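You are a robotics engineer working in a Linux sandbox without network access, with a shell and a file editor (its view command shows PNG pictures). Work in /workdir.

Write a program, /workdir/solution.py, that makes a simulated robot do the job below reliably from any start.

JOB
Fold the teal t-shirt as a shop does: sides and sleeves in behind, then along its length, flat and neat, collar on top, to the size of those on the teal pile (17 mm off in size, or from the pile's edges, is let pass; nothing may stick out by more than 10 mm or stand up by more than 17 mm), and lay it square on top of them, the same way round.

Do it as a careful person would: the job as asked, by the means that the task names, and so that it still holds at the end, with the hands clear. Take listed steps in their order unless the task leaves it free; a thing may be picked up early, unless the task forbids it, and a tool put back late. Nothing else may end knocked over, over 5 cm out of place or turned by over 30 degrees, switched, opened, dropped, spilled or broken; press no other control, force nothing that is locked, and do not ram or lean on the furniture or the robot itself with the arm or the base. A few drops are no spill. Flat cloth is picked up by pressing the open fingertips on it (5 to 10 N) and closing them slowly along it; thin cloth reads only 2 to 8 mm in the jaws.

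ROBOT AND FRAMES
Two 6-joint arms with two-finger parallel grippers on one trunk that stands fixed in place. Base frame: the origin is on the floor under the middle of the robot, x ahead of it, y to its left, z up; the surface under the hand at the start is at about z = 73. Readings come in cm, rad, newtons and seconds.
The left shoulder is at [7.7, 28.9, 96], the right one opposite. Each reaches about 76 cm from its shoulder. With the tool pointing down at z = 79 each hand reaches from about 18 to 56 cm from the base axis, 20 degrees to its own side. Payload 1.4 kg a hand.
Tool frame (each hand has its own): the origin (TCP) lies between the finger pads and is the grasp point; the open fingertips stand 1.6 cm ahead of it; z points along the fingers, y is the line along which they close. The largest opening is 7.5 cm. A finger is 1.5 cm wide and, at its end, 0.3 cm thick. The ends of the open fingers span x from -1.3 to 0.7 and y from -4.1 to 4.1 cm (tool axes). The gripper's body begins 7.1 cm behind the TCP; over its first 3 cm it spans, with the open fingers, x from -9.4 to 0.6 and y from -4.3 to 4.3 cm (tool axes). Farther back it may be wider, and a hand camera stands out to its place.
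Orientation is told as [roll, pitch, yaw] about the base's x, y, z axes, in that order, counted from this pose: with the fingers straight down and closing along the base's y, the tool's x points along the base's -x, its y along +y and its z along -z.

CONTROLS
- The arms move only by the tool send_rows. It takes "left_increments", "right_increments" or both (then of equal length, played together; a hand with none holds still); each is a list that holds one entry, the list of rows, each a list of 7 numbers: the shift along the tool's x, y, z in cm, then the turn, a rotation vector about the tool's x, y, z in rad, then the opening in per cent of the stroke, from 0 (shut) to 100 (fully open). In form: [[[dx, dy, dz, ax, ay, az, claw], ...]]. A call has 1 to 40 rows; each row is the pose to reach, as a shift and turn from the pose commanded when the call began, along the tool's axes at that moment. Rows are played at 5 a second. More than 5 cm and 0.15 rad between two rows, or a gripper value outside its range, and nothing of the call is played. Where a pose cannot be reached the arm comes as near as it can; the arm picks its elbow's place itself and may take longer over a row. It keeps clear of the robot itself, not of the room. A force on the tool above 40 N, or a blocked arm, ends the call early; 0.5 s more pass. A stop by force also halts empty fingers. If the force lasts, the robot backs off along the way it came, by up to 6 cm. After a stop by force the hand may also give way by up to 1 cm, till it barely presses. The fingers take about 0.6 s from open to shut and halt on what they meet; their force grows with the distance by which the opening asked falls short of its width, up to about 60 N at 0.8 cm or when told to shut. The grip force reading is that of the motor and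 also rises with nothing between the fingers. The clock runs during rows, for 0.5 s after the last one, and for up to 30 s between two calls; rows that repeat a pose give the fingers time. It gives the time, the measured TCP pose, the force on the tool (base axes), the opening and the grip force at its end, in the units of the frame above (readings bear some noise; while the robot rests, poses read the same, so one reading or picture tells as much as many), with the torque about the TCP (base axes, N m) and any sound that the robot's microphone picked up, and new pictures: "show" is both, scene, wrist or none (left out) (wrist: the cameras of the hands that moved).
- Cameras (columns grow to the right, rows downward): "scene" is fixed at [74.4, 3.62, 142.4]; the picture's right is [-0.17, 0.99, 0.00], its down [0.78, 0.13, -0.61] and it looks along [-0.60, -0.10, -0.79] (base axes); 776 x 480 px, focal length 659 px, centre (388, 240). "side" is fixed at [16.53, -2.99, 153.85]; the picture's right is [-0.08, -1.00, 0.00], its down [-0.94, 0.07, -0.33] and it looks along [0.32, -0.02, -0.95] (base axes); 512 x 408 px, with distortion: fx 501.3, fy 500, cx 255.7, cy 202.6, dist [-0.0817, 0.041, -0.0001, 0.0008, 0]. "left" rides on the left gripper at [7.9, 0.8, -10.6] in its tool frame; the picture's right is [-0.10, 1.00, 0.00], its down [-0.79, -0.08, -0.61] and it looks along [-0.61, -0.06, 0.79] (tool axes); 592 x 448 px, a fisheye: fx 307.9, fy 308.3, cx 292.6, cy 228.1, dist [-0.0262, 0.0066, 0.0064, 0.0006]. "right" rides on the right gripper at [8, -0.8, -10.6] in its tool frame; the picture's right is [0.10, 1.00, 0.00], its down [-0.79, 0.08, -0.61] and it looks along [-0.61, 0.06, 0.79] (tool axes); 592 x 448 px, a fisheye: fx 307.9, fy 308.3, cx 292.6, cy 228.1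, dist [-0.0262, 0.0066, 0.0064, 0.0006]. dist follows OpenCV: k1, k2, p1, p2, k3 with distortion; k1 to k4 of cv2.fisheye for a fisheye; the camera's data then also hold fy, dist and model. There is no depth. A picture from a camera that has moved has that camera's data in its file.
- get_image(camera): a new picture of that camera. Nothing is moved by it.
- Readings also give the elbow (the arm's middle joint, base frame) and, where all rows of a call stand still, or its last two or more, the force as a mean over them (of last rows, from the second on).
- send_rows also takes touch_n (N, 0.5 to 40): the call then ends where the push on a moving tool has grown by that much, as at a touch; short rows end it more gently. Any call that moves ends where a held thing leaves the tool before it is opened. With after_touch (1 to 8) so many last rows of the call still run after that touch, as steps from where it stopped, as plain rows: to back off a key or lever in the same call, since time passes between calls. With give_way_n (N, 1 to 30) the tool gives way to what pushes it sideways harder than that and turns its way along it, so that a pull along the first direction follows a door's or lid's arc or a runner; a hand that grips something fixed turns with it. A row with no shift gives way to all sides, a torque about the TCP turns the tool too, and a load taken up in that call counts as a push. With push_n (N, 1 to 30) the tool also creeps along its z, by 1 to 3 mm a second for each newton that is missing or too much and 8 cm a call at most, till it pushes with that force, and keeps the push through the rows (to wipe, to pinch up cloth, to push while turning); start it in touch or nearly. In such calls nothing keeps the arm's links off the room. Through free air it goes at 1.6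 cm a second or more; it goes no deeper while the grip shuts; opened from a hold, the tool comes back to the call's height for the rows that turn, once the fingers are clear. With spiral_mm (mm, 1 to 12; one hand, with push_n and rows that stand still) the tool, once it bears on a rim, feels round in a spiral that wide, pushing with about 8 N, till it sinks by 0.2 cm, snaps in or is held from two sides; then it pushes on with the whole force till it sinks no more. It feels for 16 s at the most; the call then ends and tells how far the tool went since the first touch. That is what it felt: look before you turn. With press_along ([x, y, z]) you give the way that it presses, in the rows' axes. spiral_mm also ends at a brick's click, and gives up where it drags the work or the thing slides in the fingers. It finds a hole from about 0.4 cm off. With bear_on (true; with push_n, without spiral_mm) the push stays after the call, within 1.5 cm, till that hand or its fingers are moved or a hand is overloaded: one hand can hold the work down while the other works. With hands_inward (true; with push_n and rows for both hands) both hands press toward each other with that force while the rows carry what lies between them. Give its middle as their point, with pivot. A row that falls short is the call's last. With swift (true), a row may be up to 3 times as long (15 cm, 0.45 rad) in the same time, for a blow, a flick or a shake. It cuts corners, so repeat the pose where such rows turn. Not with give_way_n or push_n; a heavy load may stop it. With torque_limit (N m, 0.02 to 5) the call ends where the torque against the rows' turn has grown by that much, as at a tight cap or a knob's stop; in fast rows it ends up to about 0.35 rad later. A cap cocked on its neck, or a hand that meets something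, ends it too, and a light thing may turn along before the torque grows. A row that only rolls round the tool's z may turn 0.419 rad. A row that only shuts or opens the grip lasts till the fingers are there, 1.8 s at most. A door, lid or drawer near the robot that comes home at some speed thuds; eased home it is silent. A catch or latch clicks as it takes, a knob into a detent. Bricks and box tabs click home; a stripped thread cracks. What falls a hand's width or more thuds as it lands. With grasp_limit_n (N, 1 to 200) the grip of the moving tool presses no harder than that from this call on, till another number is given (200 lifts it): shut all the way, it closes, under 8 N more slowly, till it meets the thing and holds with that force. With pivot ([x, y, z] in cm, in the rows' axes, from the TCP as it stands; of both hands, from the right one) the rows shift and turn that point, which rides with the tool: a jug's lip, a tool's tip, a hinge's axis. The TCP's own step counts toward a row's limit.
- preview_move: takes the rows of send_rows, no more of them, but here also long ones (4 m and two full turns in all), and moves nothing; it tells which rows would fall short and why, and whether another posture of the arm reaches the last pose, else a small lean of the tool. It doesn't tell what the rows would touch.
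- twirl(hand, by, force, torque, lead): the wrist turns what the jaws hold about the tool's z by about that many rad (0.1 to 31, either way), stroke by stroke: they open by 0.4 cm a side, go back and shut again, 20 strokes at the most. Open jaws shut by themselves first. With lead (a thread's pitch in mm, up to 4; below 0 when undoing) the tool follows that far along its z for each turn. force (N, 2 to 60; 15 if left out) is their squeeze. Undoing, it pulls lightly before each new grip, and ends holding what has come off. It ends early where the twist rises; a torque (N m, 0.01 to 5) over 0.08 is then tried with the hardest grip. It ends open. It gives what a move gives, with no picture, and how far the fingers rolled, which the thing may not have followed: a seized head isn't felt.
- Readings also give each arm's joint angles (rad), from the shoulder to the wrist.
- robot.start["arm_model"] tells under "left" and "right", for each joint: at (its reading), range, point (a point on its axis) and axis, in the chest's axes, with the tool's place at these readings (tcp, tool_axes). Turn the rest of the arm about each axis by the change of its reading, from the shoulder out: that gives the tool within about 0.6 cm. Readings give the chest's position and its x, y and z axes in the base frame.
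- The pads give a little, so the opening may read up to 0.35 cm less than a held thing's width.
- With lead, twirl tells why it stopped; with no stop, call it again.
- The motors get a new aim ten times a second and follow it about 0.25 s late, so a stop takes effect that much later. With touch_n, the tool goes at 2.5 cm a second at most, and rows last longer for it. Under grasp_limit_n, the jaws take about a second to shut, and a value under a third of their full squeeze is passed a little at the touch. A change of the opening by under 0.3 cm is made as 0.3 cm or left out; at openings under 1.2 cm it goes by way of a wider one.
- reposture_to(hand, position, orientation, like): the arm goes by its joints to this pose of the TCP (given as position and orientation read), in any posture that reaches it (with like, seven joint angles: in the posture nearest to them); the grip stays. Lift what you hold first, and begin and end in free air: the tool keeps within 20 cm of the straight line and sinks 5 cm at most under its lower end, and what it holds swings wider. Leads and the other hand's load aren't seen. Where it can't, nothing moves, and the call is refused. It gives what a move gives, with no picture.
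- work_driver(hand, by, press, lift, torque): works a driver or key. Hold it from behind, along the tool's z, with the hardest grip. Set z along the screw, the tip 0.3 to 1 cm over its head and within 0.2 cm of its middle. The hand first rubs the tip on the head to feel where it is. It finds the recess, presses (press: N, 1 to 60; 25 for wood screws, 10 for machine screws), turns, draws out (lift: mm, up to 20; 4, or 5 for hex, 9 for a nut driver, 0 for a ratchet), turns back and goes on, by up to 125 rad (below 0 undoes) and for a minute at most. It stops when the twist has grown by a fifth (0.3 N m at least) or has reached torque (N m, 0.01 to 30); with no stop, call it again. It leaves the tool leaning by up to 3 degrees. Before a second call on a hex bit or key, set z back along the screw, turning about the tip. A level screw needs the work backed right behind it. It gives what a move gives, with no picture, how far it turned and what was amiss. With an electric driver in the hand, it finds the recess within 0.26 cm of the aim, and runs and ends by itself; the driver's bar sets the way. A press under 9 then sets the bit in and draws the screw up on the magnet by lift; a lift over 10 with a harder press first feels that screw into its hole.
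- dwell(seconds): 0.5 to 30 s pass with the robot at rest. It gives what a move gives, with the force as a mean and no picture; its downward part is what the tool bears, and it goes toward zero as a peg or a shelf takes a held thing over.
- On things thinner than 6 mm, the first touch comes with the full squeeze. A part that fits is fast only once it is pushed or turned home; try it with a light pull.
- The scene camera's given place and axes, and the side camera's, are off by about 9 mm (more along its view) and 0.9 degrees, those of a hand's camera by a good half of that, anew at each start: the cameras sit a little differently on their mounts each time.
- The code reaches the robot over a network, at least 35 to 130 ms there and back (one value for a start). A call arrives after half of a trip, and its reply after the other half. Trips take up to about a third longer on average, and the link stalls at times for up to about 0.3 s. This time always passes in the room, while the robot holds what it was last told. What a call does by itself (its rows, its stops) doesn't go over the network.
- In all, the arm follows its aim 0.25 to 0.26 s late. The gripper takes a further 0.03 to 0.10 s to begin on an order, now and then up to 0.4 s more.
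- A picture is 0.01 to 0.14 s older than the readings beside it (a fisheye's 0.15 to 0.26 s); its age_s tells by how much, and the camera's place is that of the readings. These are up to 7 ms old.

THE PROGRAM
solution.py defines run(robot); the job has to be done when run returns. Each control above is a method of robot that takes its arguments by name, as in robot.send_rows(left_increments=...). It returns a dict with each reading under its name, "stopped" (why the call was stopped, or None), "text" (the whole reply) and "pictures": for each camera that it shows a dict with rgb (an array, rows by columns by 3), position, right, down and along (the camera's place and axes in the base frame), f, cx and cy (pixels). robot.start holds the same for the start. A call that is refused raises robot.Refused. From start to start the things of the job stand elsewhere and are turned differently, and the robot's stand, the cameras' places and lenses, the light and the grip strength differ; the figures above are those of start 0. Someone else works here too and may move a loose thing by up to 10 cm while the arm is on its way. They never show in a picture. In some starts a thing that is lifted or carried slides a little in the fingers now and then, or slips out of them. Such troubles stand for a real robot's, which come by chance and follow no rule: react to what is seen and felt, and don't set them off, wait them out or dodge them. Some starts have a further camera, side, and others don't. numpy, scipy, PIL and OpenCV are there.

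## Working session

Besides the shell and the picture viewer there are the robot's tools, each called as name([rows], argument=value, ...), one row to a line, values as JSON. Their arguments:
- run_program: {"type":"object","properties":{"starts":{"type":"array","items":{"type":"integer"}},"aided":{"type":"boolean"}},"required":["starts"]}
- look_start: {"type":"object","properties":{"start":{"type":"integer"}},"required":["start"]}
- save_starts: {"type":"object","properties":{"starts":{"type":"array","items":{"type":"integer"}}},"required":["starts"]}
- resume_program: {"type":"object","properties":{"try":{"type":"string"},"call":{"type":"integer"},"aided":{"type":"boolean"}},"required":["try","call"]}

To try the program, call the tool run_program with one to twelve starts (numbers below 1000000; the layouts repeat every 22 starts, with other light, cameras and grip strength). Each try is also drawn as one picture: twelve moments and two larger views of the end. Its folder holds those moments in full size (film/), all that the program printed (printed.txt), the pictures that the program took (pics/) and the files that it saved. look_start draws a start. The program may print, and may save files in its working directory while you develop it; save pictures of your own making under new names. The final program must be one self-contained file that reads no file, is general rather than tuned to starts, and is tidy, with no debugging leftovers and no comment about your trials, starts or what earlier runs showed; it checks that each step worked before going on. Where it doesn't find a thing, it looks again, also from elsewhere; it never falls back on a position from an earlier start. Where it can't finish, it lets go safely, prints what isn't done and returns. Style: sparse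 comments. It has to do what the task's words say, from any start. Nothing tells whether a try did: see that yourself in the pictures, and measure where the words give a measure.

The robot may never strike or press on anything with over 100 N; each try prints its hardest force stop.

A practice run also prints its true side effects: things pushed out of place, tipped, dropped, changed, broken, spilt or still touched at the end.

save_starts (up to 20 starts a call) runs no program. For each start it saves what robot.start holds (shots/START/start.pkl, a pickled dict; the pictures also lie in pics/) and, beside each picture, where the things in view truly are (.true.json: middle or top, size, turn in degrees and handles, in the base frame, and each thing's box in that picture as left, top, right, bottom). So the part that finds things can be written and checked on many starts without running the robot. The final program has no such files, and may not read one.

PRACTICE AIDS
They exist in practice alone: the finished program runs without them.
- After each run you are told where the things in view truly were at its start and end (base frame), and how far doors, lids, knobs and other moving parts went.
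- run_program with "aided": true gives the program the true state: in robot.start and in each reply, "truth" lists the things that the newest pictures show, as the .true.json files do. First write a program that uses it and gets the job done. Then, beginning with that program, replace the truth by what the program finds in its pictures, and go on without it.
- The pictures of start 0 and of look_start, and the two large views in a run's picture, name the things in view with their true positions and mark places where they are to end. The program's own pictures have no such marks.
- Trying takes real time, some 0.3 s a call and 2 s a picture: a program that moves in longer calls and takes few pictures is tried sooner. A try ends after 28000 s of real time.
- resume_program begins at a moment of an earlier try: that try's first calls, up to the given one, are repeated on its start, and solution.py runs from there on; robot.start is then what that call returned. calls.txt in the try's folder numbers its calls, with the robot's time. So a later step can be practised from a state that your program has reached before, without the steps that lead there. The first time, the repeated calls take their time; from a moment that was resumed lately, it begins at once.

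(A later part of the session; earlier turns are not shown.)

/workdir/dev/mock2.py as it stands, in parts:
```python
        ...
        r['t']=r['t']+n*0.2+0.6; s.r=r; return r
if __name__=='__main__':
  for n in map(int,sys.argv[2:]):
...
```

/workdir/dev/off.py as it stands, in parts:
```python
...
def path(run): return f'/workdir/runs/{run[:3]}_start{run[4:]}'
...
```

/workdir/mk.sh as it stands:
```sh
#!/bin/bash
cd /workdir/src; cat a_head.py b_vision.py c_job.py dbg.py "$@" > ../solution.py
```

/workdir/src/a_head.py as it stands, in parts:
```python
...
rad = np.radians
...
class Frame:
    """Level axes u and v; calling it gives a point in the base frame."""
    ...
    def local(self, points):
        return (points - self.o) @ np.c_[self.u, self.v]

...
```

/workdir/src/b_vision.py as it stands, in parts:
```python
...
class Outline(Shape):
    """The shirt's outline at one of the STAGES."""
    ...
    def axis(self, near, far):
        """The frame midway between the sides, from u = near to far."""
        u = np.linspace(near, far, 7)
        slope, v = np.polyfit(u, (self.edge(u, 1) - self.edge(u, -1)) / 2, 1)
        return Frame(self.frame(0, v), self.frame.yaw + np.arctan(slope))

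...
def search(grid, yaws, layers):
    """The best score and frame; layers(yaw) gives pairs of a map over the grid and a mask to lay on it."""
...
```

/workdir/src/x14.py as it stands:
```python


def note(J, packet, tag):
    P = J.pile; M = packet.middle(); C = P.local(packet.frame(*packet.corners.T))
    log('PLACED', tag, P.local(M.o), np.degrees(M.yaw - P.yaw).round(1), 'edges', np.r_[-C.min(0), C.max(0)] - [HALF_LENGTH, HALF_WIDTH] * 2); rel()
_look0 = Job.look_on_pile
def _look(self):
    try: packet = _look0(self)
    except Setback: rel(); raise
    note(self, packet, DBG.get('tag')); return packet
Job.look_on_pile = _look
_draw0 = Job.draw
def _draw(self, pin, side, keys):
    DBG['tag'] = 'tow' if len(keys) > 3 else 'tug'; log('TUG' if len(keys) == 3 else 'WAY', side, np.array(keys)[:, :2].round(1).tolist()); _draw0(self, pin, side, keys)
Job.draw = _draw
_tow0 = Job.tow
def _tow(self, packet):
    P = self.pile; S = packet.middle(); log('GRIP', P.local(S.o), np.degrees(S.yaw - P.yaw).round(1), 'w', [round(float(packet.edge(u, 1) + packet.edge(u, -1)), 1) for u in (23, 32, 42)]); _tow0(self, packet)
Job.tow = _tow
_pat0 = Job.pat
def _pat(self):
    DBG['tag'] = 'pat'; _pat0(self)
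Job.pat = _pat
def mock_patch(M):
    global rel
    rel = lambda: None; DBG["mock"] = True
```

View /workdir/dev/m.png

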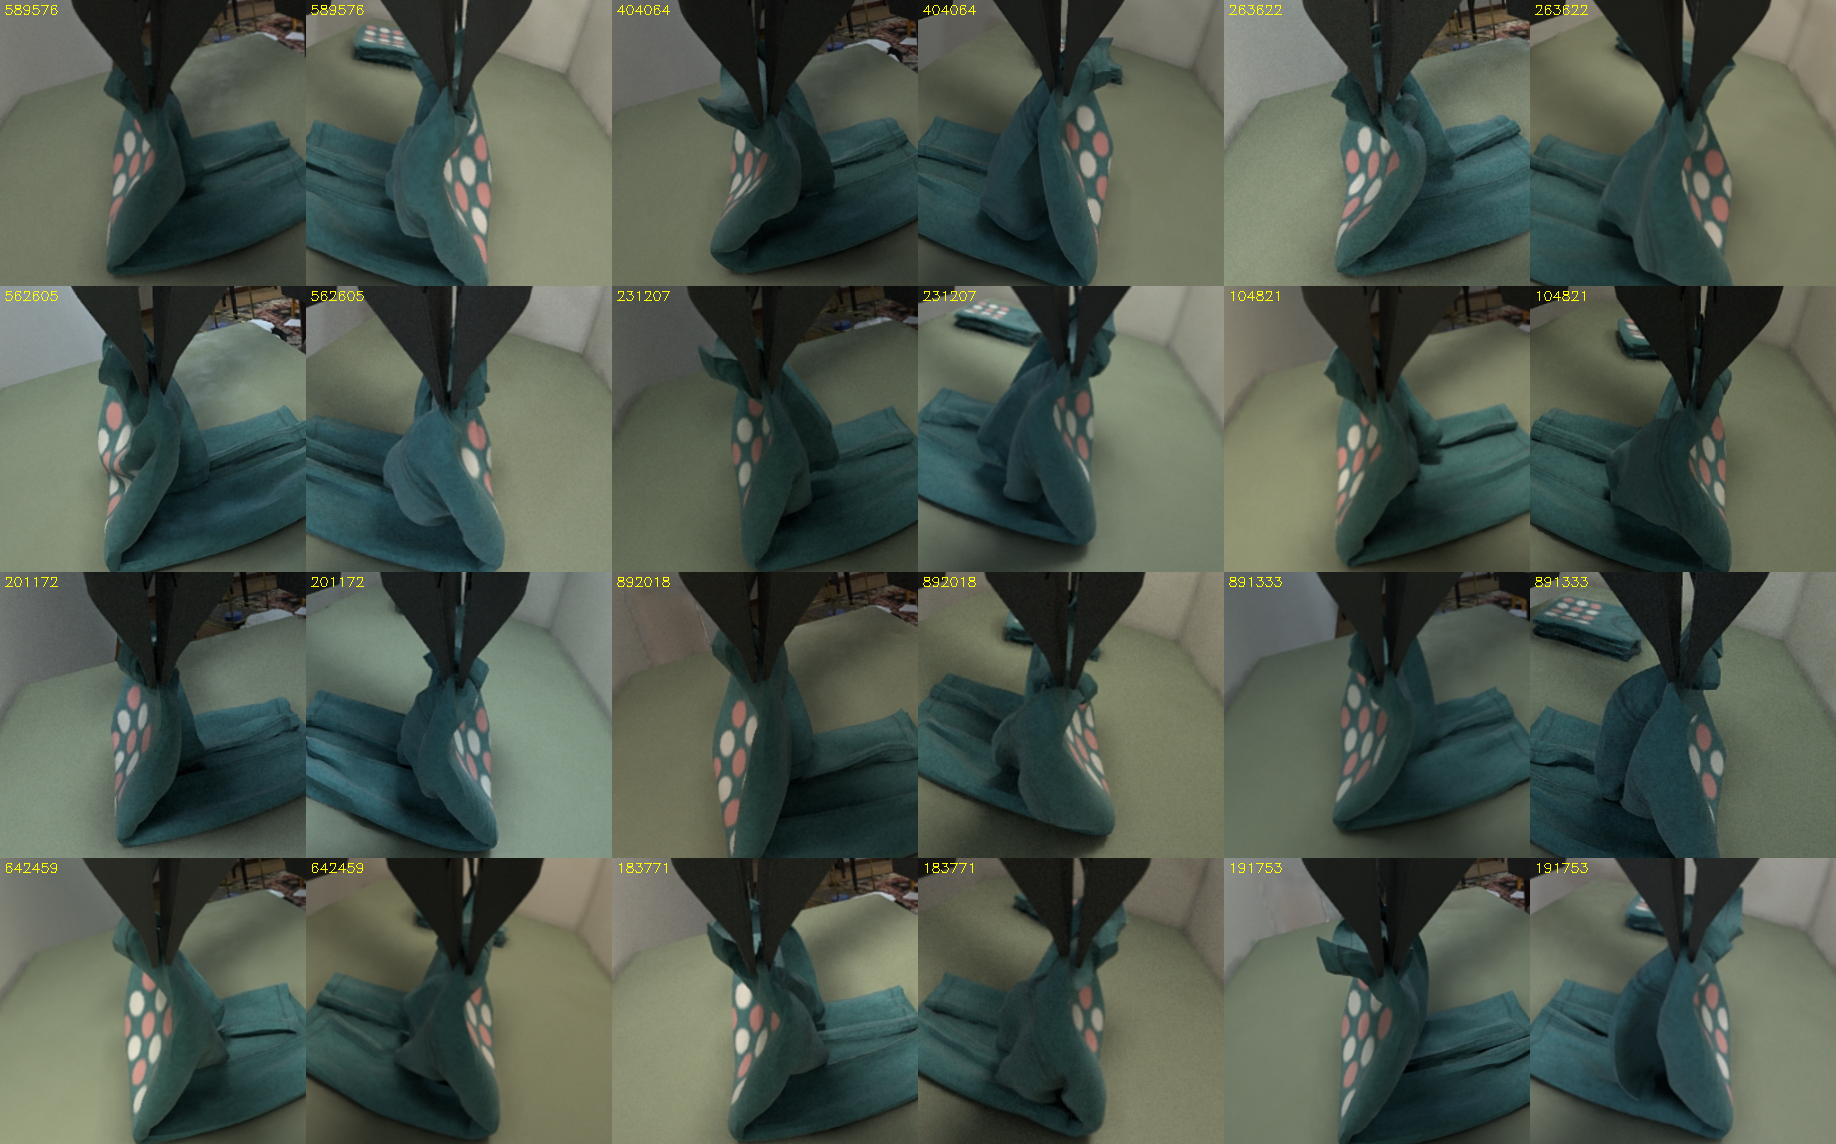

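```bash
cd /workdir && ./mk.sh x14.py && grep -n -A12 "fold_length" runs/052_start402/log.txt | cut -c1-200 | sed -n 1,75p; cat dev/t63.py
```

```text
141:#28 fold_length t=100.8 real=1320  
142-    l [59.69  6.24 80.61] err [ 0.82 -0.1   1.11] [-0.1 -1.4  0.2] F [-6.8, 1.9, 1.6] w 4.54 g 0.1
143-    r [ 58.38 -10.    78.84] err [-0.44 -0.3  -0.66] [-0.7  0.9 -0.2] F [-10.8, -1.7, 0.7] w 4.61 g 0.0
144-    T [[20.1, -4.3, 74.6], [20.0, 4.1, 75.1], [51.0, -4.1, 74.5], [52.4, 3.8, 75.8]] [62.5, -1.3, 73.2] top 76.4
145-  FIT aim strip [19.72 -0.42 73.  ] -0.0 cpu 0.04
146-      view [-0.17  0.62  0.04] [ 0.6 -1.1  0.9] agree 0.97
147-      view [ 0.1  -0.06  0.03] [-0.3 -0.8  0.8] agree 0.96
148-      view [ 0.4  -0.43  0.4 ] [0.7 0.4 2. ] agree 0.8
149-      view [-0.32 -0.13 -0.82] [-1.3 -0.2 -0. ] agree 0.86
150-      du [ 0.3  0.3 -0.  -0.   0.  -0.5  0.1  0.  -0.  -0.  -0.  -0.1 -0.   0.2 -0.  -0.  -0.   0.4]
151-      dv [ 0.  -1.  -1.  -0.9 -1.4 -2.  -0.   0.2  0.   0.  -0.  -0.1  0.   0.6  0.7  0.3  0.8  0.9]
152-      neck err [0.62 0.86] corners [[0.4, -3.9], [0.3, 4.5], [31.3, -3.7], [32.7, 4.2]]
153:#29 fold_length t=101.9 real=1323  
154-    l [60.16  6.47 76.26] err [-0.55  0.17 -0.24] [0.6 1.5 0.3] F [1.4, 0.2, 1.4] w 4.54 g 0.0
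155-    r [61.61 -8.15 76.4 ] err [ 0.33  0.17 -0.1 ] [ 0.4 -0.6  0.2] F [-14.1, -5.0, 0.7] w 4.61 g 0.2
156-#30 pinch t=104.5 real=1364  
157-    l [60.15  6.63 72.95] err [-0.56  0.33 -1.05] [ 1.1  1.3 -0.1] F [-14.5, 3.4, 8.9] w 4.53 g 0.1
158-    r [60.6  -8.6  74.44] err [-0.69 -0.28  0.44] [-0.2  2.2 -0.7] F [4.6, 0.5, 15.0] w 4.56 g 0.0
159-#31 pinch t=105.7 real=1390  
160-    l [60.31  6.84 72.86] err [-0.4   0.55 -1.07] [ 1.2  1.  -0.1] F [-6.6, 2.1, 8.2] w 3.07 g 1.0
161-    r [60.93 -8.97 74.51] err [-0.35 -0.66  0.36] [-0.6  1.5 -1.3] F [3.0, 0.2, 8.1] w 3.01 g 0.1
162-#32 pinch t=107.0 real=1417  
163-    l [60.07  6.52 72.92] err [-0.63  0.22 -0.94] [ 0.2  1.5 -0.7] F [-7.7, 0.7, 8.1] w 1.41 g 1.7
164-    r [61.16 -9.08 74.45] err [-0.12 -0.76  0.36] [-0.9  0.8 -1.4] F [1.1, -1.1, 10.9] w 1.5 g 1.1
165-#33 pinch t=108.9 real=1475  
--
171:#35 fold_length t=114.1 real=1588  
172-    l [51.1   5.73 89.06] err [0.24 0.23 0.07] [0.1 0.  0.2] F [11.2, -3.0, 1.2] w 0.35 g 7.1
173-    r [50.72 -7.32 89.61] err [ 0.09 -0.15 -0.23] [-0.2 -0.3 -0.1] F [9.8, 2.4, -0.5] w 0.22 g 30.5
174-    T [[36.3, -1.4, 74.6], [36.2, 6.6, 74.8], [50.8, -6.4, 78.9], [49.6, -7.2, 75.2]] [50.1, -1.3, 88.8] top 92.0
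175:  FIT fold_length strip [35.6   3.04 73.  ] -1.2 cpu 0.03
176-      view [-0.26  0.27 -0.09] [ 0.7  1.5 -1.7] agree 0.8
177-      view [ 0.26 -0.27 -0.31] [-0.4 -1.5  0.8] agree 0.72
178-      du [ 0.3 -0.6 -0.   0.   0.  -0.   0.   0.   0.   0.   0.   0.   0.   0.   0.  -0.   0.  -0.2]
179-      dv [-0.  -0.4 -0.6  0.   0.   0.   0.   0.   0.   0.   0.   0.   0.   0.   0.  -0.6  1.   1.1]
180-      neck err [28.89  3.45] corners [[0.8, -4.4], [0.5, 3.6], [15.4, -9.1], [14.2, -9.9]]
181:#36 fold_length t=117.2 real=1649  
182-    l [34.71 10.77 75.67] err [-0.6   0.28  0.27] [0.7 0.9 0.3] F [1.7, 0.0, 2.0] w 0.34 g 6.5
183-    r [32.02 -2.39 75.31] err [-0.35 -0.26 -0.09] [-1.2  1.2 -0.7] F [1.3, -1.0, 2.8] w 0.22 g 30.1
184:#37 fold_length t=119.8 real=1693  
185-    l [33.83 13.72 79.53] err [ 0.12 -0.25  0.13] [-0.5 -0.6 -0.2] F [-2.0, -0.9, -5.2] w 1.84 g 0.1
186-    r [30.86 -5.53 79.51] err [0.19 0.04 0.11] [ 0.3 -0.7 -0. ] F [-1.4, 1.6, -4.9] w 1.82 g 0.0
187-#38 go_home t=123.1 real=1698  
188-    l [32.7  19.23 91.89] err [-0.18  0.03  0.17] [-0.2 -0.2  0.2] F [-5.8, 0.8, -3.3] w 0.85 g 0.0
189-    r [ 32.06 -14.75  91.82] err [-0.47  0.03  0.11] [0.3 0.2 0.4] F [-0.8, 0.8, -4.9] w 0.82 g 0.0
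190-#39 go_home t=125.7 real=1704  
191-    l [34.95 21.96 98.92] err [-0.05 -0.04 -0.08] [-0.1  0.5 -0.2] F [-8.7, 0.6, -5.9] w 0.0 g 43.0
192-    r [ 34.91 -21.91  98.74] err [-0.09  0.09 -0.26] [0.2 0.4 0. ] F [-7.5, -1.2, -5.1] w 0.0 g 43.9
193-    T [[34.9, -2.3, 74.3], [33.4, 5.7, 74.3], [41.8, -1.1, 75.0], [44.8, -3.2, 75.9]] [31.5, 3.4, 73.2] top 77.9
194-  FIT find_shirt packet [75.15  7.45 73.  ] -175.0 cpu 0.02
195-      view [ 0.1   0.12 -0.19] [ 1.  -0.3  0.1] agree 0.96
196-      view [-0.1  -0.12  0.06] [-0.4 -0.9  0.8] agree 0.94
exec(open('/workdir/dev/off.py').read())
import ast
def nums(s): return np.array([float(x) for x in re.findall(r'-?\d+\.?\d*(?:e-?\d+)?',s)])
def truth(run,n):
    d=pickle.load(open(path(run)+f'/c{n:03d}.pkl','rb')); return d['truth']['teal t-shirt'],d
rows=[]
for run in sum((runs(r) for r in sys.argv[1].split(',')),[]):
    T=open(path(run)+'/log.txt').read(); tw=[int(n) for n in re.findall(r'^#(\d+) (?:tow|draw)',T,re.M)]
    if not tw: continue
    blocks=re.split(r'(?m)^(?=#\d+ )',T)
    sb=[b for b in blocks if 'FIT find_shirt strip' in b][-1]; pb=[b for b in blocks if 'FIT find_shirt packet' in b][0]
    ns,npk=int(sb.split()[0][1:]),int(pb.split()[0][1:])
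    J=at(run,ns); t=DBG['truth']['teal t-shirt']; s=find_shirt(J.views,J.pile,['strip']).fit(J.views,(40,30,15,8,4,3),(0.2,0.7)); S=s.axis(0,42)
    off=(s.neck()-t['neck'])*[1,1,0]
    hem=S.local(np.array(t['own_corners'][:2])+off); vh=hem[:,1].mean()-(s.edge(3,1)-s.edge(3,-1))/2+S.local(s.frame(3,0))[1]*-1
    vh=hem[:,1].mean()-S.local(s.frame(3,(s.edge(3,1)-s.edge(3,-1))/2))[1]
    vn=S.local(s.neck())[1]-S.local(s.frame(39,(s.edge(39,1)-s.edge(39,-1))/2))[1]
    hs=calls(run,'hover'); b=[n for n in hs if n<tw[0]][-1]; a=[n for n in hs if n>tw[0]]
    if not a: continue
    def sh(n,yaw=None):
        t,d=truth(run,n); u=level(np.array(t['neck'])-t['centre']); F=Frame(t['neck'],np.arctan2(u[1],u[0]) if yaw is None else yaw)
        h=F.local(np.array(t['own_corners'][:2])).mean(0); return [h[0],h[1]+vh-vn]
    r=[vh,vn,*sh(npk),*sh(b),*sh(a[0]),*sh(a[-1])]; rows.append(r)
    print(run.ljust(8),'%5.1f %5.1f | fold %5.1f %5.1f | beside %5.1f %5.1f | towed %5.1f %5.1f | end %5.1f %5.1f'%tuple(r),flush=True)
rows=np.array(rows); print(rows.mean(0),rows.std(0)); print('change slide',(rows[:,5]-rows[:,3]).mean(),(rows[:,5]-rows[:,3]).std(),'tow',(rows[:,7]-rows[:,5]).mean(),(rows[:,7]-rows[:,5]).std())
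```

```bash
cd /workdir && cat > dev/t76.py <<'E'
exec(open('/workdir/dev/off.py').read())
import ast,itertools
def nums(s): return np.array([float(x) for x in re.findall(r'-?\d+\.?\d*(?:e-?\d+)?',s)])
rows=[]; names=[]
for run in sum((runs(r) for r in sys.argv[1].split(',')),[]):
    try: T=open(path(run)+'/log.txt').read()
    except OSError: continue
    B=re.split(r'(?m)^(?=#\d+ )',T); a=[i for i,b in enumerate(B) if 'FIT aim strip' in b]; m=[i for i,b in enumerate(B) if 'FIT fold_length' in b]
    if not a or not m or len(a)>1: continue
    a,m=a[0],m[0]; H=lambda b,h:nums(re.search(r'(?m)^    '+h+r' .*',b).group(0)); TT=lambda b:nums(re.search(r'(?m)^    T .*',b).group(0))
    f=nums(re.search(r'FIT aim strip (.*) cpu',B[a]).group(1)); dv=nums(re.search(r'dv (.*)',B[a]).group(1)); du=nums(re.search(r'du (.*)',B[a]).group(1))
    s=Outline('strip',Frame(f[:3],rad(f[3]))); s.offset=np.c_[du,dv]; S=s.axis(0,42); L=lambda p:S.local(np.array(p))
    t0,t1=TT(B[a]),TT(B[m]); hem=lambda t:(t[0:3]+t[3:6])/2
    drift=L(hem(t1))-L(hem(t0)); hy=lambda t:np.degrees(np.arctan2(-(t[3]-t[0]),t[4]-t[1]))
    p=[b for b in B[a:m] if ' pinch ' in b.split('\n')[0]]; pl,pr=H(p[-2],'l'),H(p[-2],'r'); ql,qr=H(p[-1],'l'),H(p[-1],'r'); ml,mr=H(B[m],'l'),H(B[m],'r'); el,er=H(B[m+1],'l'),H(B[m+1],'r')
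    neck=L(t1[12:15]); n0=L(t0[12:15])
    k=[i for i in range(m,len(B)) if 'FIT find_shirt packet' in B[i]]
    if not k: continue
    t2=TT(B[k[0]]); dv2=nums(re.search(r'dv (.*)',B[k[0]]).group(1))
    g=re.search(r'GRIP.*w (.*)',T); w=nums(g.group(1)) if g else [np.nan]*3
    D=dict(drift=drift[1],du=drift[0],hyaw=hy(t1)-hy(t0),pz=pl[2]-pr[2],pu=L(pl[:3])[0]-L(pr[:3])[0],pv=(L(pl[:3])[1]+L(pr[:3])[1])/2,gl=ml[-2],gr=mr[-2],mz=ml[2]-mr[2],mv=(L(ml[:3])[1]+L(mr[:3])[1])/2,
           neckv=neck[1]-n0[1],n0v=n0[1],lay=(L(el[:3])[1]+L(er[:3])[1])/2-(L(ml[:3])[1]+L(mr[:3])[1])/2,shl=dv[5],shr=dv[-5],sul=du[5],sur=du[-5],x=S.o[0],y=S.o[1],yaw=np.degrees(S.yaw),
           nerr=nums(re.search(r'neck err (\[.*?\])',B[a]).group(1))[1],shear=(L(t2[12:15])-L(hem(t2)))[1]-(n0-L(hem(t0)))[1],w0=w[0],w1=w[1],w2=w[2])
    rows.append(D); names.append(run)
D={k:np.array([r[k] for r in rows]) for k in rows[0]}
if __name__=='__main__':
    print(len(rows)); print({k:(round(np.nanmean(v),2),round(np.nanstd(v),2)) for k,v in D.items()}.__repr__().replace('np.float64',''))
    for i in np.argsort(D['drift'])[list(range(6))+list(range(-10,0))]: print(names[i].ljust(8),' '.join(f'{k} {D[k][i]:.1f}' for k in 'drift hyaw lay shear pz pu pv mz neckv n0v gl gr w0 w1 w2'.split()))
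    def reg(y,xs):
        X=np.c_[np.ones(len(y)),np.array([D[x] for x in xs]).reshape(len(xs),len(y)).T]; ok=np.isfinite(y); X,y=X[ok],y[ok]; Hh=X@np.linalg.pinv(X); b=np.linalg.pinv(X)@y
        return np.sqrt(np.mean(((y-X@b)/(1-np.diag(Hh)))**2)),b
    C='pz pu pv gl gr mz mv n0v shl shr sul sur x y yaw nerr'.split()
    for tn,cs in (('drift',C),('w1',C+['drift']),('shear',C+['drift'])):
        for k in range(4):
            for l,xs in sorted((reg(D[tn],xs)[0],xs) for xs in itertools.combinations(cs,k))[:2]: print(tn,'%.2f'%l,xs,reg(D[tn],xs)[1])
E
python3 dev/t76.py 043,044,045,046,047,048,049,050,051,052
```

```text
48
{'drift': ((-0.24), (1.94)), 'du': ((15.75), (0.73)), 'hyaw': ((-1.04), (8.13)), 'pz': ((0.02), (0.68)), 'pu': ((0.46), (0.63)), 'pv': ((0.03), (0.19)), 'gl': ((0.35), (0.05)), 'gr': ((0.38), (0.05)), 'mz': ((0.48), (0.52)), 'mv': ((-0.01), (0.15)), 'neckv': ((0.27), (0.61)), 'n0v': ((-0.13), (0.42)), 'lay': ((0.56), (1.97)), 'shl': ((-0.76), (0.45)), 'shr': ((0.83), (0.72)), 'sul': ((0.45), (0.26)), 'sur': ((0.1), (0.27)), 'x': ((18.92), (0.34)), 'y': ((-0.62), (0.89)), 'yaw': ((0.59), (0.65)), 'nerr': ((0.08), (0.41)), 'shear': ((1.08), (0.72)), 'w0': ((17.96), (0.56)), 'w1': ((19.09), (0.72)), 'w2': ((18.49), (0.9))}
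049_333  drift -3.7 hyaw 10.2 lay -2.2 shear 1.8 pz 0.7 pu 0.7 pv 0.1 mz -0.2 neckv 0.7 n0v -0.2 gl 0.3 gr 0.4 w0 17.3 w1 18.3 w2 18.0
052_407  drift -3.6 hyaw 2.1 lay -2.2 shear 2.7 pz 1.1 pu 1.8 pv -0.1 mz 1.0 neckv 0.8 n0v -0.3 gl 0.3 gr 0.3 w0 17.8 w1 19.2 w2 18.0
049_319  drift -3.6 hyaw -6.1 lay -2.5 shear 2.9 pz 1.1 pu 1.3 pv 0.0 mz 0.1 neckv 0.7 n0v -0.4 gl 0.4 gr 0.3 w0 17.6 w1 19.9 w2 18.1
051_385  drift -3.0 hyaw -18.2 lay -2.3 shear 1.4 pz 1.1 pu 1.1 pv 0.0 mz 0.4 neckv 0.6 n0v 0.3 gl 0.4 gr 0.4 w0 18.9 w1 19.7 w2 19.9
049_342  drift -2.9 hyaw 10.8 lay -2.4 shear 1.2 pz 0.4 pu 0.9 pv -0.1 mz 1.0 neckv 1.0 n0v -0.3 gl 0.3 gr 0.4 w0 17.2 w1 17.5 w2 17.4
051_392  drift -2.7 hyaw 5.5 lay -1.8 shear 1.5 pz 0.6 pu 0.6 pv -0.2 mz 0.6 neckv 1.0 n0v -0.0 gl 0.3 gr 0.4 w0 17.6 w1 19.0 w2 19.5
052_405  drift 1.3 hyaw -1.2 lay 2.1 shear 0.1 pz -0.7 pu -0.2 pv 0.2 mz 0.6 neckv -0.8 n0v -0.3 gl 0.3 gr 0.3 w0 17.8 w1 20.2 w2 19.8
049_350  drift 1.4 hyaw -0.2 lay 2.1 shear 0.8 pz -0.1 pu 1.2 pv 0.1 mz 1.1 neckv 0.6 n0v 0.3 gl 0.4 gr 0.4 w0 18.4 w1 19.6 w2 18.8
052_411  drift 1.6 hyaw -0.0 lay 2.8 shear 0.9 pz -0.6 pu -0.9 pv -0.0 mz 0.0 neckv -0.4 n0v 0.2 gl 0.3 gr 0.4 w0 18.1 w1 18.9 w2 18.0
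051_389  drift 1.8 hyaw 1.2 lay 3.5 shear 1.1 pz -0.6 pu -0.2 pv 0.1 mz 0.4 neckv -0.2 n0v -0.6 gl 0.4 gr 0.3 w0 17.8 w1 20.0 w2 19.1
049_323  drift 2.0 hyaw 3.2 lay 2.2 shear -0.5 pz -0.6 pu -0.2 pv 0.1 mz 0.4 neckv -1.0 n0v -0.5 gl 0.4 gr 0.4 w0 17.3 w1 19.0 w2 18.3
050_361  drift 2.5 hyaw -2.4 lay 3.3 shear 1.6 pz -0.8 pu 0.3 pv -0.4 mz 1.2 neckv 0.9 n0v -1.0 gl 0.3 gr 0.3 w0 17.6 w1 20.0 w2 21.6
052_415  drift 2.9 hyaw -1.5 lay 3.8 shear 0.4 pz -1.3 pu -0.6 pv -0.2 mz 1.2 neckv -1.1 n0v -0.9 gl 0.4 gr 0.3 w0 18.1 w1 19.9 w2 18.3
052_402  drift 2.9 hyaw 0.0 lay 4.7 shear 2.2 pz -1.4 pu -1.1 pv -0.2 mz -0.5 neckv -0.2 n0v -0.3 gl 0.3 gr 0.2 w0 18.0 w1 18.9 w2 19.1
049_292  drift 3.5 hyaw 7.7 lay 4.8 shear 1.4 pz -1.5 pu -0.3 pv 0.1 mz 0.2 neckv -1.0 n0v -0.3 gl 0.2 gr 0.2 w0 17.8 w1 19.2 w2 18.0
051_380  drift 4.1 hyaw -13.3 lay 4.6 shear 0.2 pz -1.7 pu -0.7 pv -0.0 mz -0.5 neckv -0.3 n0v -0.5 gl 0.4 gr 0.3 w0 16.8 w1 17.8 w2 17.6
drift 1.98 () [-0.24]
drift 1.10 ('pz',) [-0.2  -2.39]
drift 1.30 ('nerr',) [-0.53  3.6 ]
drift 1.06 ('pz', 'yaw') [-0.51 -2.38  0.53]
drift 1.09 ('pz', 'y') [-0.37 -2.33 -0.27]
drift 1.06 ('pz', 'gr', 'yaw') [ 1.04 -2.26 -4.23  0.59]
drift 1.06 ('pz', 'pv', 'yaw') [-0.47 -2.41 -0.95  0.51]
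w1 0.73 () [19.09]
w1 0.68 ('shr',) [19.44 -0.43]
w1 0.72 ('sur',) [19.16 -0.75]
w1 0.64 ('mv', 'shr') [19.5  -1.68 -0.51]
w1 0.64 ('shl', 'shr') [20.04  0.61 -0.59]
w1 0.58 ('n0v', 'shr', 'nerr') [20.11 -1.73 -1.37 -1.28]
w1 0.59 ('pz', 'n0v', 'shr') [19.85  0.6  -1.47 -1.15]
shear 0.73 () [1.08]
shear 0.64 ('x',) [-19.     1.06]
shear 0.66 ('pz',) [1.07 0.54]
shear 0.57 ('pz', 'gr') [ 3.52  0.73 -6.52]
shear 0.57 ('pu', 'x') [-20.82   0.51   1.15]
shear 0.53 ('pz', 'gr', 'x') [-9.53  0.63 -4.85  0.66]
shear 0.53 ('pu', 'sul', 'x') [-17.39   0.75  -1.05   0.98]
```

```bash
cd /workdir && ls runs | cut -c1-3 | uniq -c | tail -22 | tr '\n' ' '; for r in 044 046 048; do d=$(ls -d runs/${r}_* | head -1); grep -E "^#|FIT" $d/log.txt | sed -n '/aim strip/,/find_shirt packet/p' | cut -c1-60 | tr '\n' ';'; echo; done
```

```text
      1 032       1 033      12 034      12 035      12 036      12 037      12 038      12 039       5 040      12 041       1 042       1 043       1 044       1 045       1 046       1 047       1 048      12 049      12 050      12 051      12 052      12 053 
```

```bash
cd /workdir && python3 - <<'E'
p='dev/t76.py'; s=open(p).read()
s=s.replace("    rows.append(D); names","    D.update(pz0=H(p[0],'l')[2]-H(p[0],'r')[2],ez0=H(p[0],'l')[5]-H(p[0],'r')[5],pz1=H(p[1],'l')[2]-H(p[1],'r')[2],qu=L(ql[:3])[0]-L(qr[:3])[0],zl=pl[2],zr=pr[2],lu=L(el[:3])[0]-L(er[:3])[0],mu=L(ml[:3])[0]-L(mr[:3])[0])\n    rows.append(D); names")
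s=s.replace("C='pz pu","C='pz0 ez0 pz1 qu zl zr mu pz pu").replace("('w1',C+['drift']),('shear',C+['drift'])","('du',C),('w1',C+['drift','lu']),('shear',C+['drift','lu'])")
open(p,'w').write(s)
E
python3 dev/t76.py 049,050,051,052 | tail -28; python3 dev/t76.py 036,037,038,039,040,041 | cut -c1-170
```

```text
drift 1.98 () [-0.24]
drift 1.07 ('ez0',) [-0.2 -2.3]
drift 1.07 ('pz0',) [-0.2 -2.3]
drift 1.04 ('ez0', 'yaw') [-0.5  -2.29  0.51]
drift 1.05 ('pz0', 'yaw') [-0.5  -2.29  0.5 ]
drift 1.04 ('ez0', 'mu', 'y') [-0.37 -2.23  1.5  -0.36]
drift 1.04 ('ez0', 'pv', 'yaw') [-0.45 -2.33 -1.2   0.49]
du 0.75 () [15.75]
du 0.70 ('zl',) [75.28 -0.81]
du 0.72 ('shr',) [15.5   0.31]
du 0.63 ('zl', 'shr') [93.93 -1.07  0.45]
du 0.64 ('pz0', 'zr') [175.36  -1.27  -2.17]
du 0.59 ('pz0', 'zr', 'shr') [169.13  -1.4   -2.09   0.39]
du 0.59 ('ez0', 'zr', 'shr') [167.92  -1.39  -2.08   0.39]
w1 0.73 () [19.09]
w1 0.68 ('shr',) [19.44 -0.43]
w1 0.72 ('mu',) [19.05 -1.23]
w1 0.64 ('mv', 'shr') [19.5  -1.68 -0.51]
w1 0.64 ('shl', 'shr') [20.04  0.61 -0.59]
w1 0.56 ('qu', 'n0v', 'shr') [19.54  0.57 -1.08 -0.98]
w1 0.58 ('n0v', 'shr', 'nerr') [20.11 -1.73 -1.37 -1.28]
shear 0.73 () [1.08]
shear 0.64 ('x',) [-19.     1.06]
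shear 0.66 ('pz',) [1.07 0.54]
shear 0.55 ('zr', 'x') [38.88 -0.78  1.04]
shear 0.57 ('qu', 'x') [-20.01   0.51   1.1 ]
shear 0.52 ('zr', 'gr', 'x') [55.48 -0.94 -4.01  0.86]
shear 0.53 ('pz', 'gr', 'x') [-9.53  0.63 -4.85  0.66]
58
{'drift': ((0.25), (1.9)), 'du': ((15.68), (0.64)), 'hyaw': ((-0.6), (7.58)), 'pz': ((-0.19), (0.78)), 'pu': ((0.34), (0.63)), 'pv': ((0.0), (0.21)), 'gl': ((0.34), (0.05
036_77   drift -4.4 hyaw -1.1 lay -3.5 shear 1.3 pz 1.0 pu 1.5 pv -0.1 mz 0.3 neckv 0.3 n0v -0.2 gl 0.2 gr 0.4 w0 19.3 w1 19.8 w2 19.2
039_77   drift -4.0 hyaw -5.2 lay -3.3 shear 1.2 pz 1.0 pu 1.8 pv -0.2 mz 1.1 neckv 0.9 n0v -0.9 gl 0.3 gr 0.3 w0 17.9 w1 18.2 w2 18.2
041_319  drift -3.1 hyaw -1.4 lay -3.4 shear 0.8 pz 1.2 pu 0.9 pv 0.3 mz -0.1 neckv 0.6 n0v 0.0 gl 0.3 gr 0.4 w0 17.6 w1 18.5 w2 18.1
038_297  drift -2.6 hyaw -12.4 lay -3.6 shear 0.2 pz 1.2 pu 1.2 pv -0.2 mz 0.3 neckv 0.9 n0v -0.5 gl 0.3 gr 0.3 w0 19.0 w1 19.5 w2 19.5
037_297  drift -2.5 hyaw 2.3 lay -3.4 shear 0.4 pz 1.0 pu 1.7 pv -0.1 mz 1.2 neckv 1.7 n0v -0.7 gl 0.4 gr 0.4 w0 17.9 w1 19.8 w2 18.0
038_272  drift -2.5 hyaw -0.1 lay -3.7 shear -1.2 pz 0.4 pu 0.8 pv 0.3 mz 0.3 neckv 1.2 n0v 0.6 gl 0.2 gr 0.4 w0 19.3 w1 19.8 w2 17.0
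038_286  drift 2.4 hyaw -4.3 lay 2.4 shear -0.2 pz -0.0 pu -0.0 pv 0.2 mz 0.1 neckv -0.3 n0v 0.2 gl 0.3 gr 0.4 w0 18.3 w1 19.9 w2 18.8
041_323  drift 2.4 hyaw -2.5 lay 2.0 shear -1.5 pz -0.6 pu -0.7 pv 0.5 mz -0.2 neckv -1.0 n0v 1.6 gl 0.3 gr 0.4 w0 19.3 w1 19.8 w2 18.4
041_290  drift 2.4 hyaw 9.8 lay 1.4 shear -1.8 pz -0.4 pu -0.2 pv 0.4 mz -0.1 neckv -0.3 n0v -0.0 gl 0.3 gr 0.4 w0 17.6 w1 18.4 w2 17.9
039_129  drift 2.4 hyaw -2.6 lay 2.3 shear -1.2 pz -1.2 pu -0.2 pv -0.6 mz 1.1 neckv -0.8 n0v -1.1 gl 0.4 gr 0.2 w0 17.9 w1 18.5 w2 18.1
041_129  drift 2.6 hyaw -0.5 lay 2.6 shear -1.2 pz -1.2 pu -0.6 pv 0.1 mz 0.4 neckv -1.1 n0v -0.4 gl 0.3 gr 0.2 w0 18.4 w1 19.2 w2 17.8
041_72   drift 3.0 hyaw -0.4 lay 3.5 shear 0.3 pz -1.5 pu -0.6 pv -0.0 mz -0.3 neckv -0.4 n0v -0.4 gl 0.3 gr 0.2 w0 18.0 w1 18.5 w2 18.7
038_295  drift 3.0 hyaw -2.7 lay 2.6 shear -1.4 pz -0.9 pu -0.0 pv 0.2 mz 0.9 neckv -0.4 n0v 0.2 gl 0.4 gr 0.3 w0 19.1 w1 20.8 w2 19.1
037_292  drift 3.5 hyaw -1.3 lay 2.6 shear -1.4 pz -1.6 pu -0.5 pv -0.1 mz 0.1 neckv -0.3 n0v -1.1 gl 0.4 gr 0.2 w0 16.5 w1 20.7 w2 19.6
038_292  drift 4.1 hyaw -1.5 lay 3.3 shear -1.4 pz -1.5 pu -0.6 pv 0.1 mz 0.3 neckv -0.5 n0v -0.2 gl 0.4 gr 0.2 w0 17.3 w1 19.0 w2 18.5
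041_292  drift 4.2 hyaw -7.4 lay 3.4 shear -0.6 pz -1.6 pu -0.6 pv -0.2 mz -0.5 neckv 0.5 n0v -0.5 gl 0.4 gr 0.2 w0 16.9 w1 19.0 w2 16.6
drift 1.93 () [0.25]
drift 1.08 ('pz0',) [-0.07 -1.97]
drift 1.08 ('ez0',) [-0.07 -1.97]
drift 1.03 ('pz0', 'gl') [-2.57 -1.9   7.36]
drift 1.03 ('ez0', 'gl') [-2.58 -1.9   7.37]
drift 1.00 ('pz0', 'pv', 'gl') [-3.25 -1.85  1.49  9.36]
drift 1.00 ('ez0', 'pv', 'gl') [-3.26 -1.85  1.5   9.38]
du 0.65 () [15.68]
du 0.63 ('x',) [25.62 -0.52]
du 0.64 ('zr',) [38.52 -0.31]
du 0.59 ('ez0', 'zl') [129.06   0.75  -1.54]
du 0.59 ('pz0', 'zl') [128.57   0.75  -1.54]
du 0.59 ('ez0', 'qu', 'zl') [130.6    0.65   0.24  -1.57]
du 0.59 ('pz0', 'qu', 'zl') [130.16   0.64   0.24  -1.56]
w1 0.79 () [19.53]
w1 0.76 ('shr',) [19.67 -0.29]
w1 0.78 ('sul',) [19.79 -0.75]
w1 0.70 ('shl', 'shr') [20.09  0.55 -0.5 ]
w1 0.75 ('shr', 'y') [19.82 -0.34  0.19]
w1 0.70 ('shl', 'shr', 'sul') [20.25  0.52 -0.48 -0.52]
w1 0.70 ('pv', 'shl', 'shr') [20.13  0.76  0.64 -0.47]
shear 0.88 () [-0.38]
shear 0.80 ('pu',) [-0.59  0.62]
shear 0.80 ('zl',) [-76.51   1.04]
shear 0.75 ('qu', 'x') [-19.41   0.79   0.99]
shear 0.75 ('pu', 'x') [-18.04   0.71   0.92]
shear 0.74 ('qu', 'x', 'drift') [-20.17   0.57   1.04  -0.12]
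shear 0.75 ('qu', 'zl', 'x') [-60.22   0.55   0.58   0.92]
```

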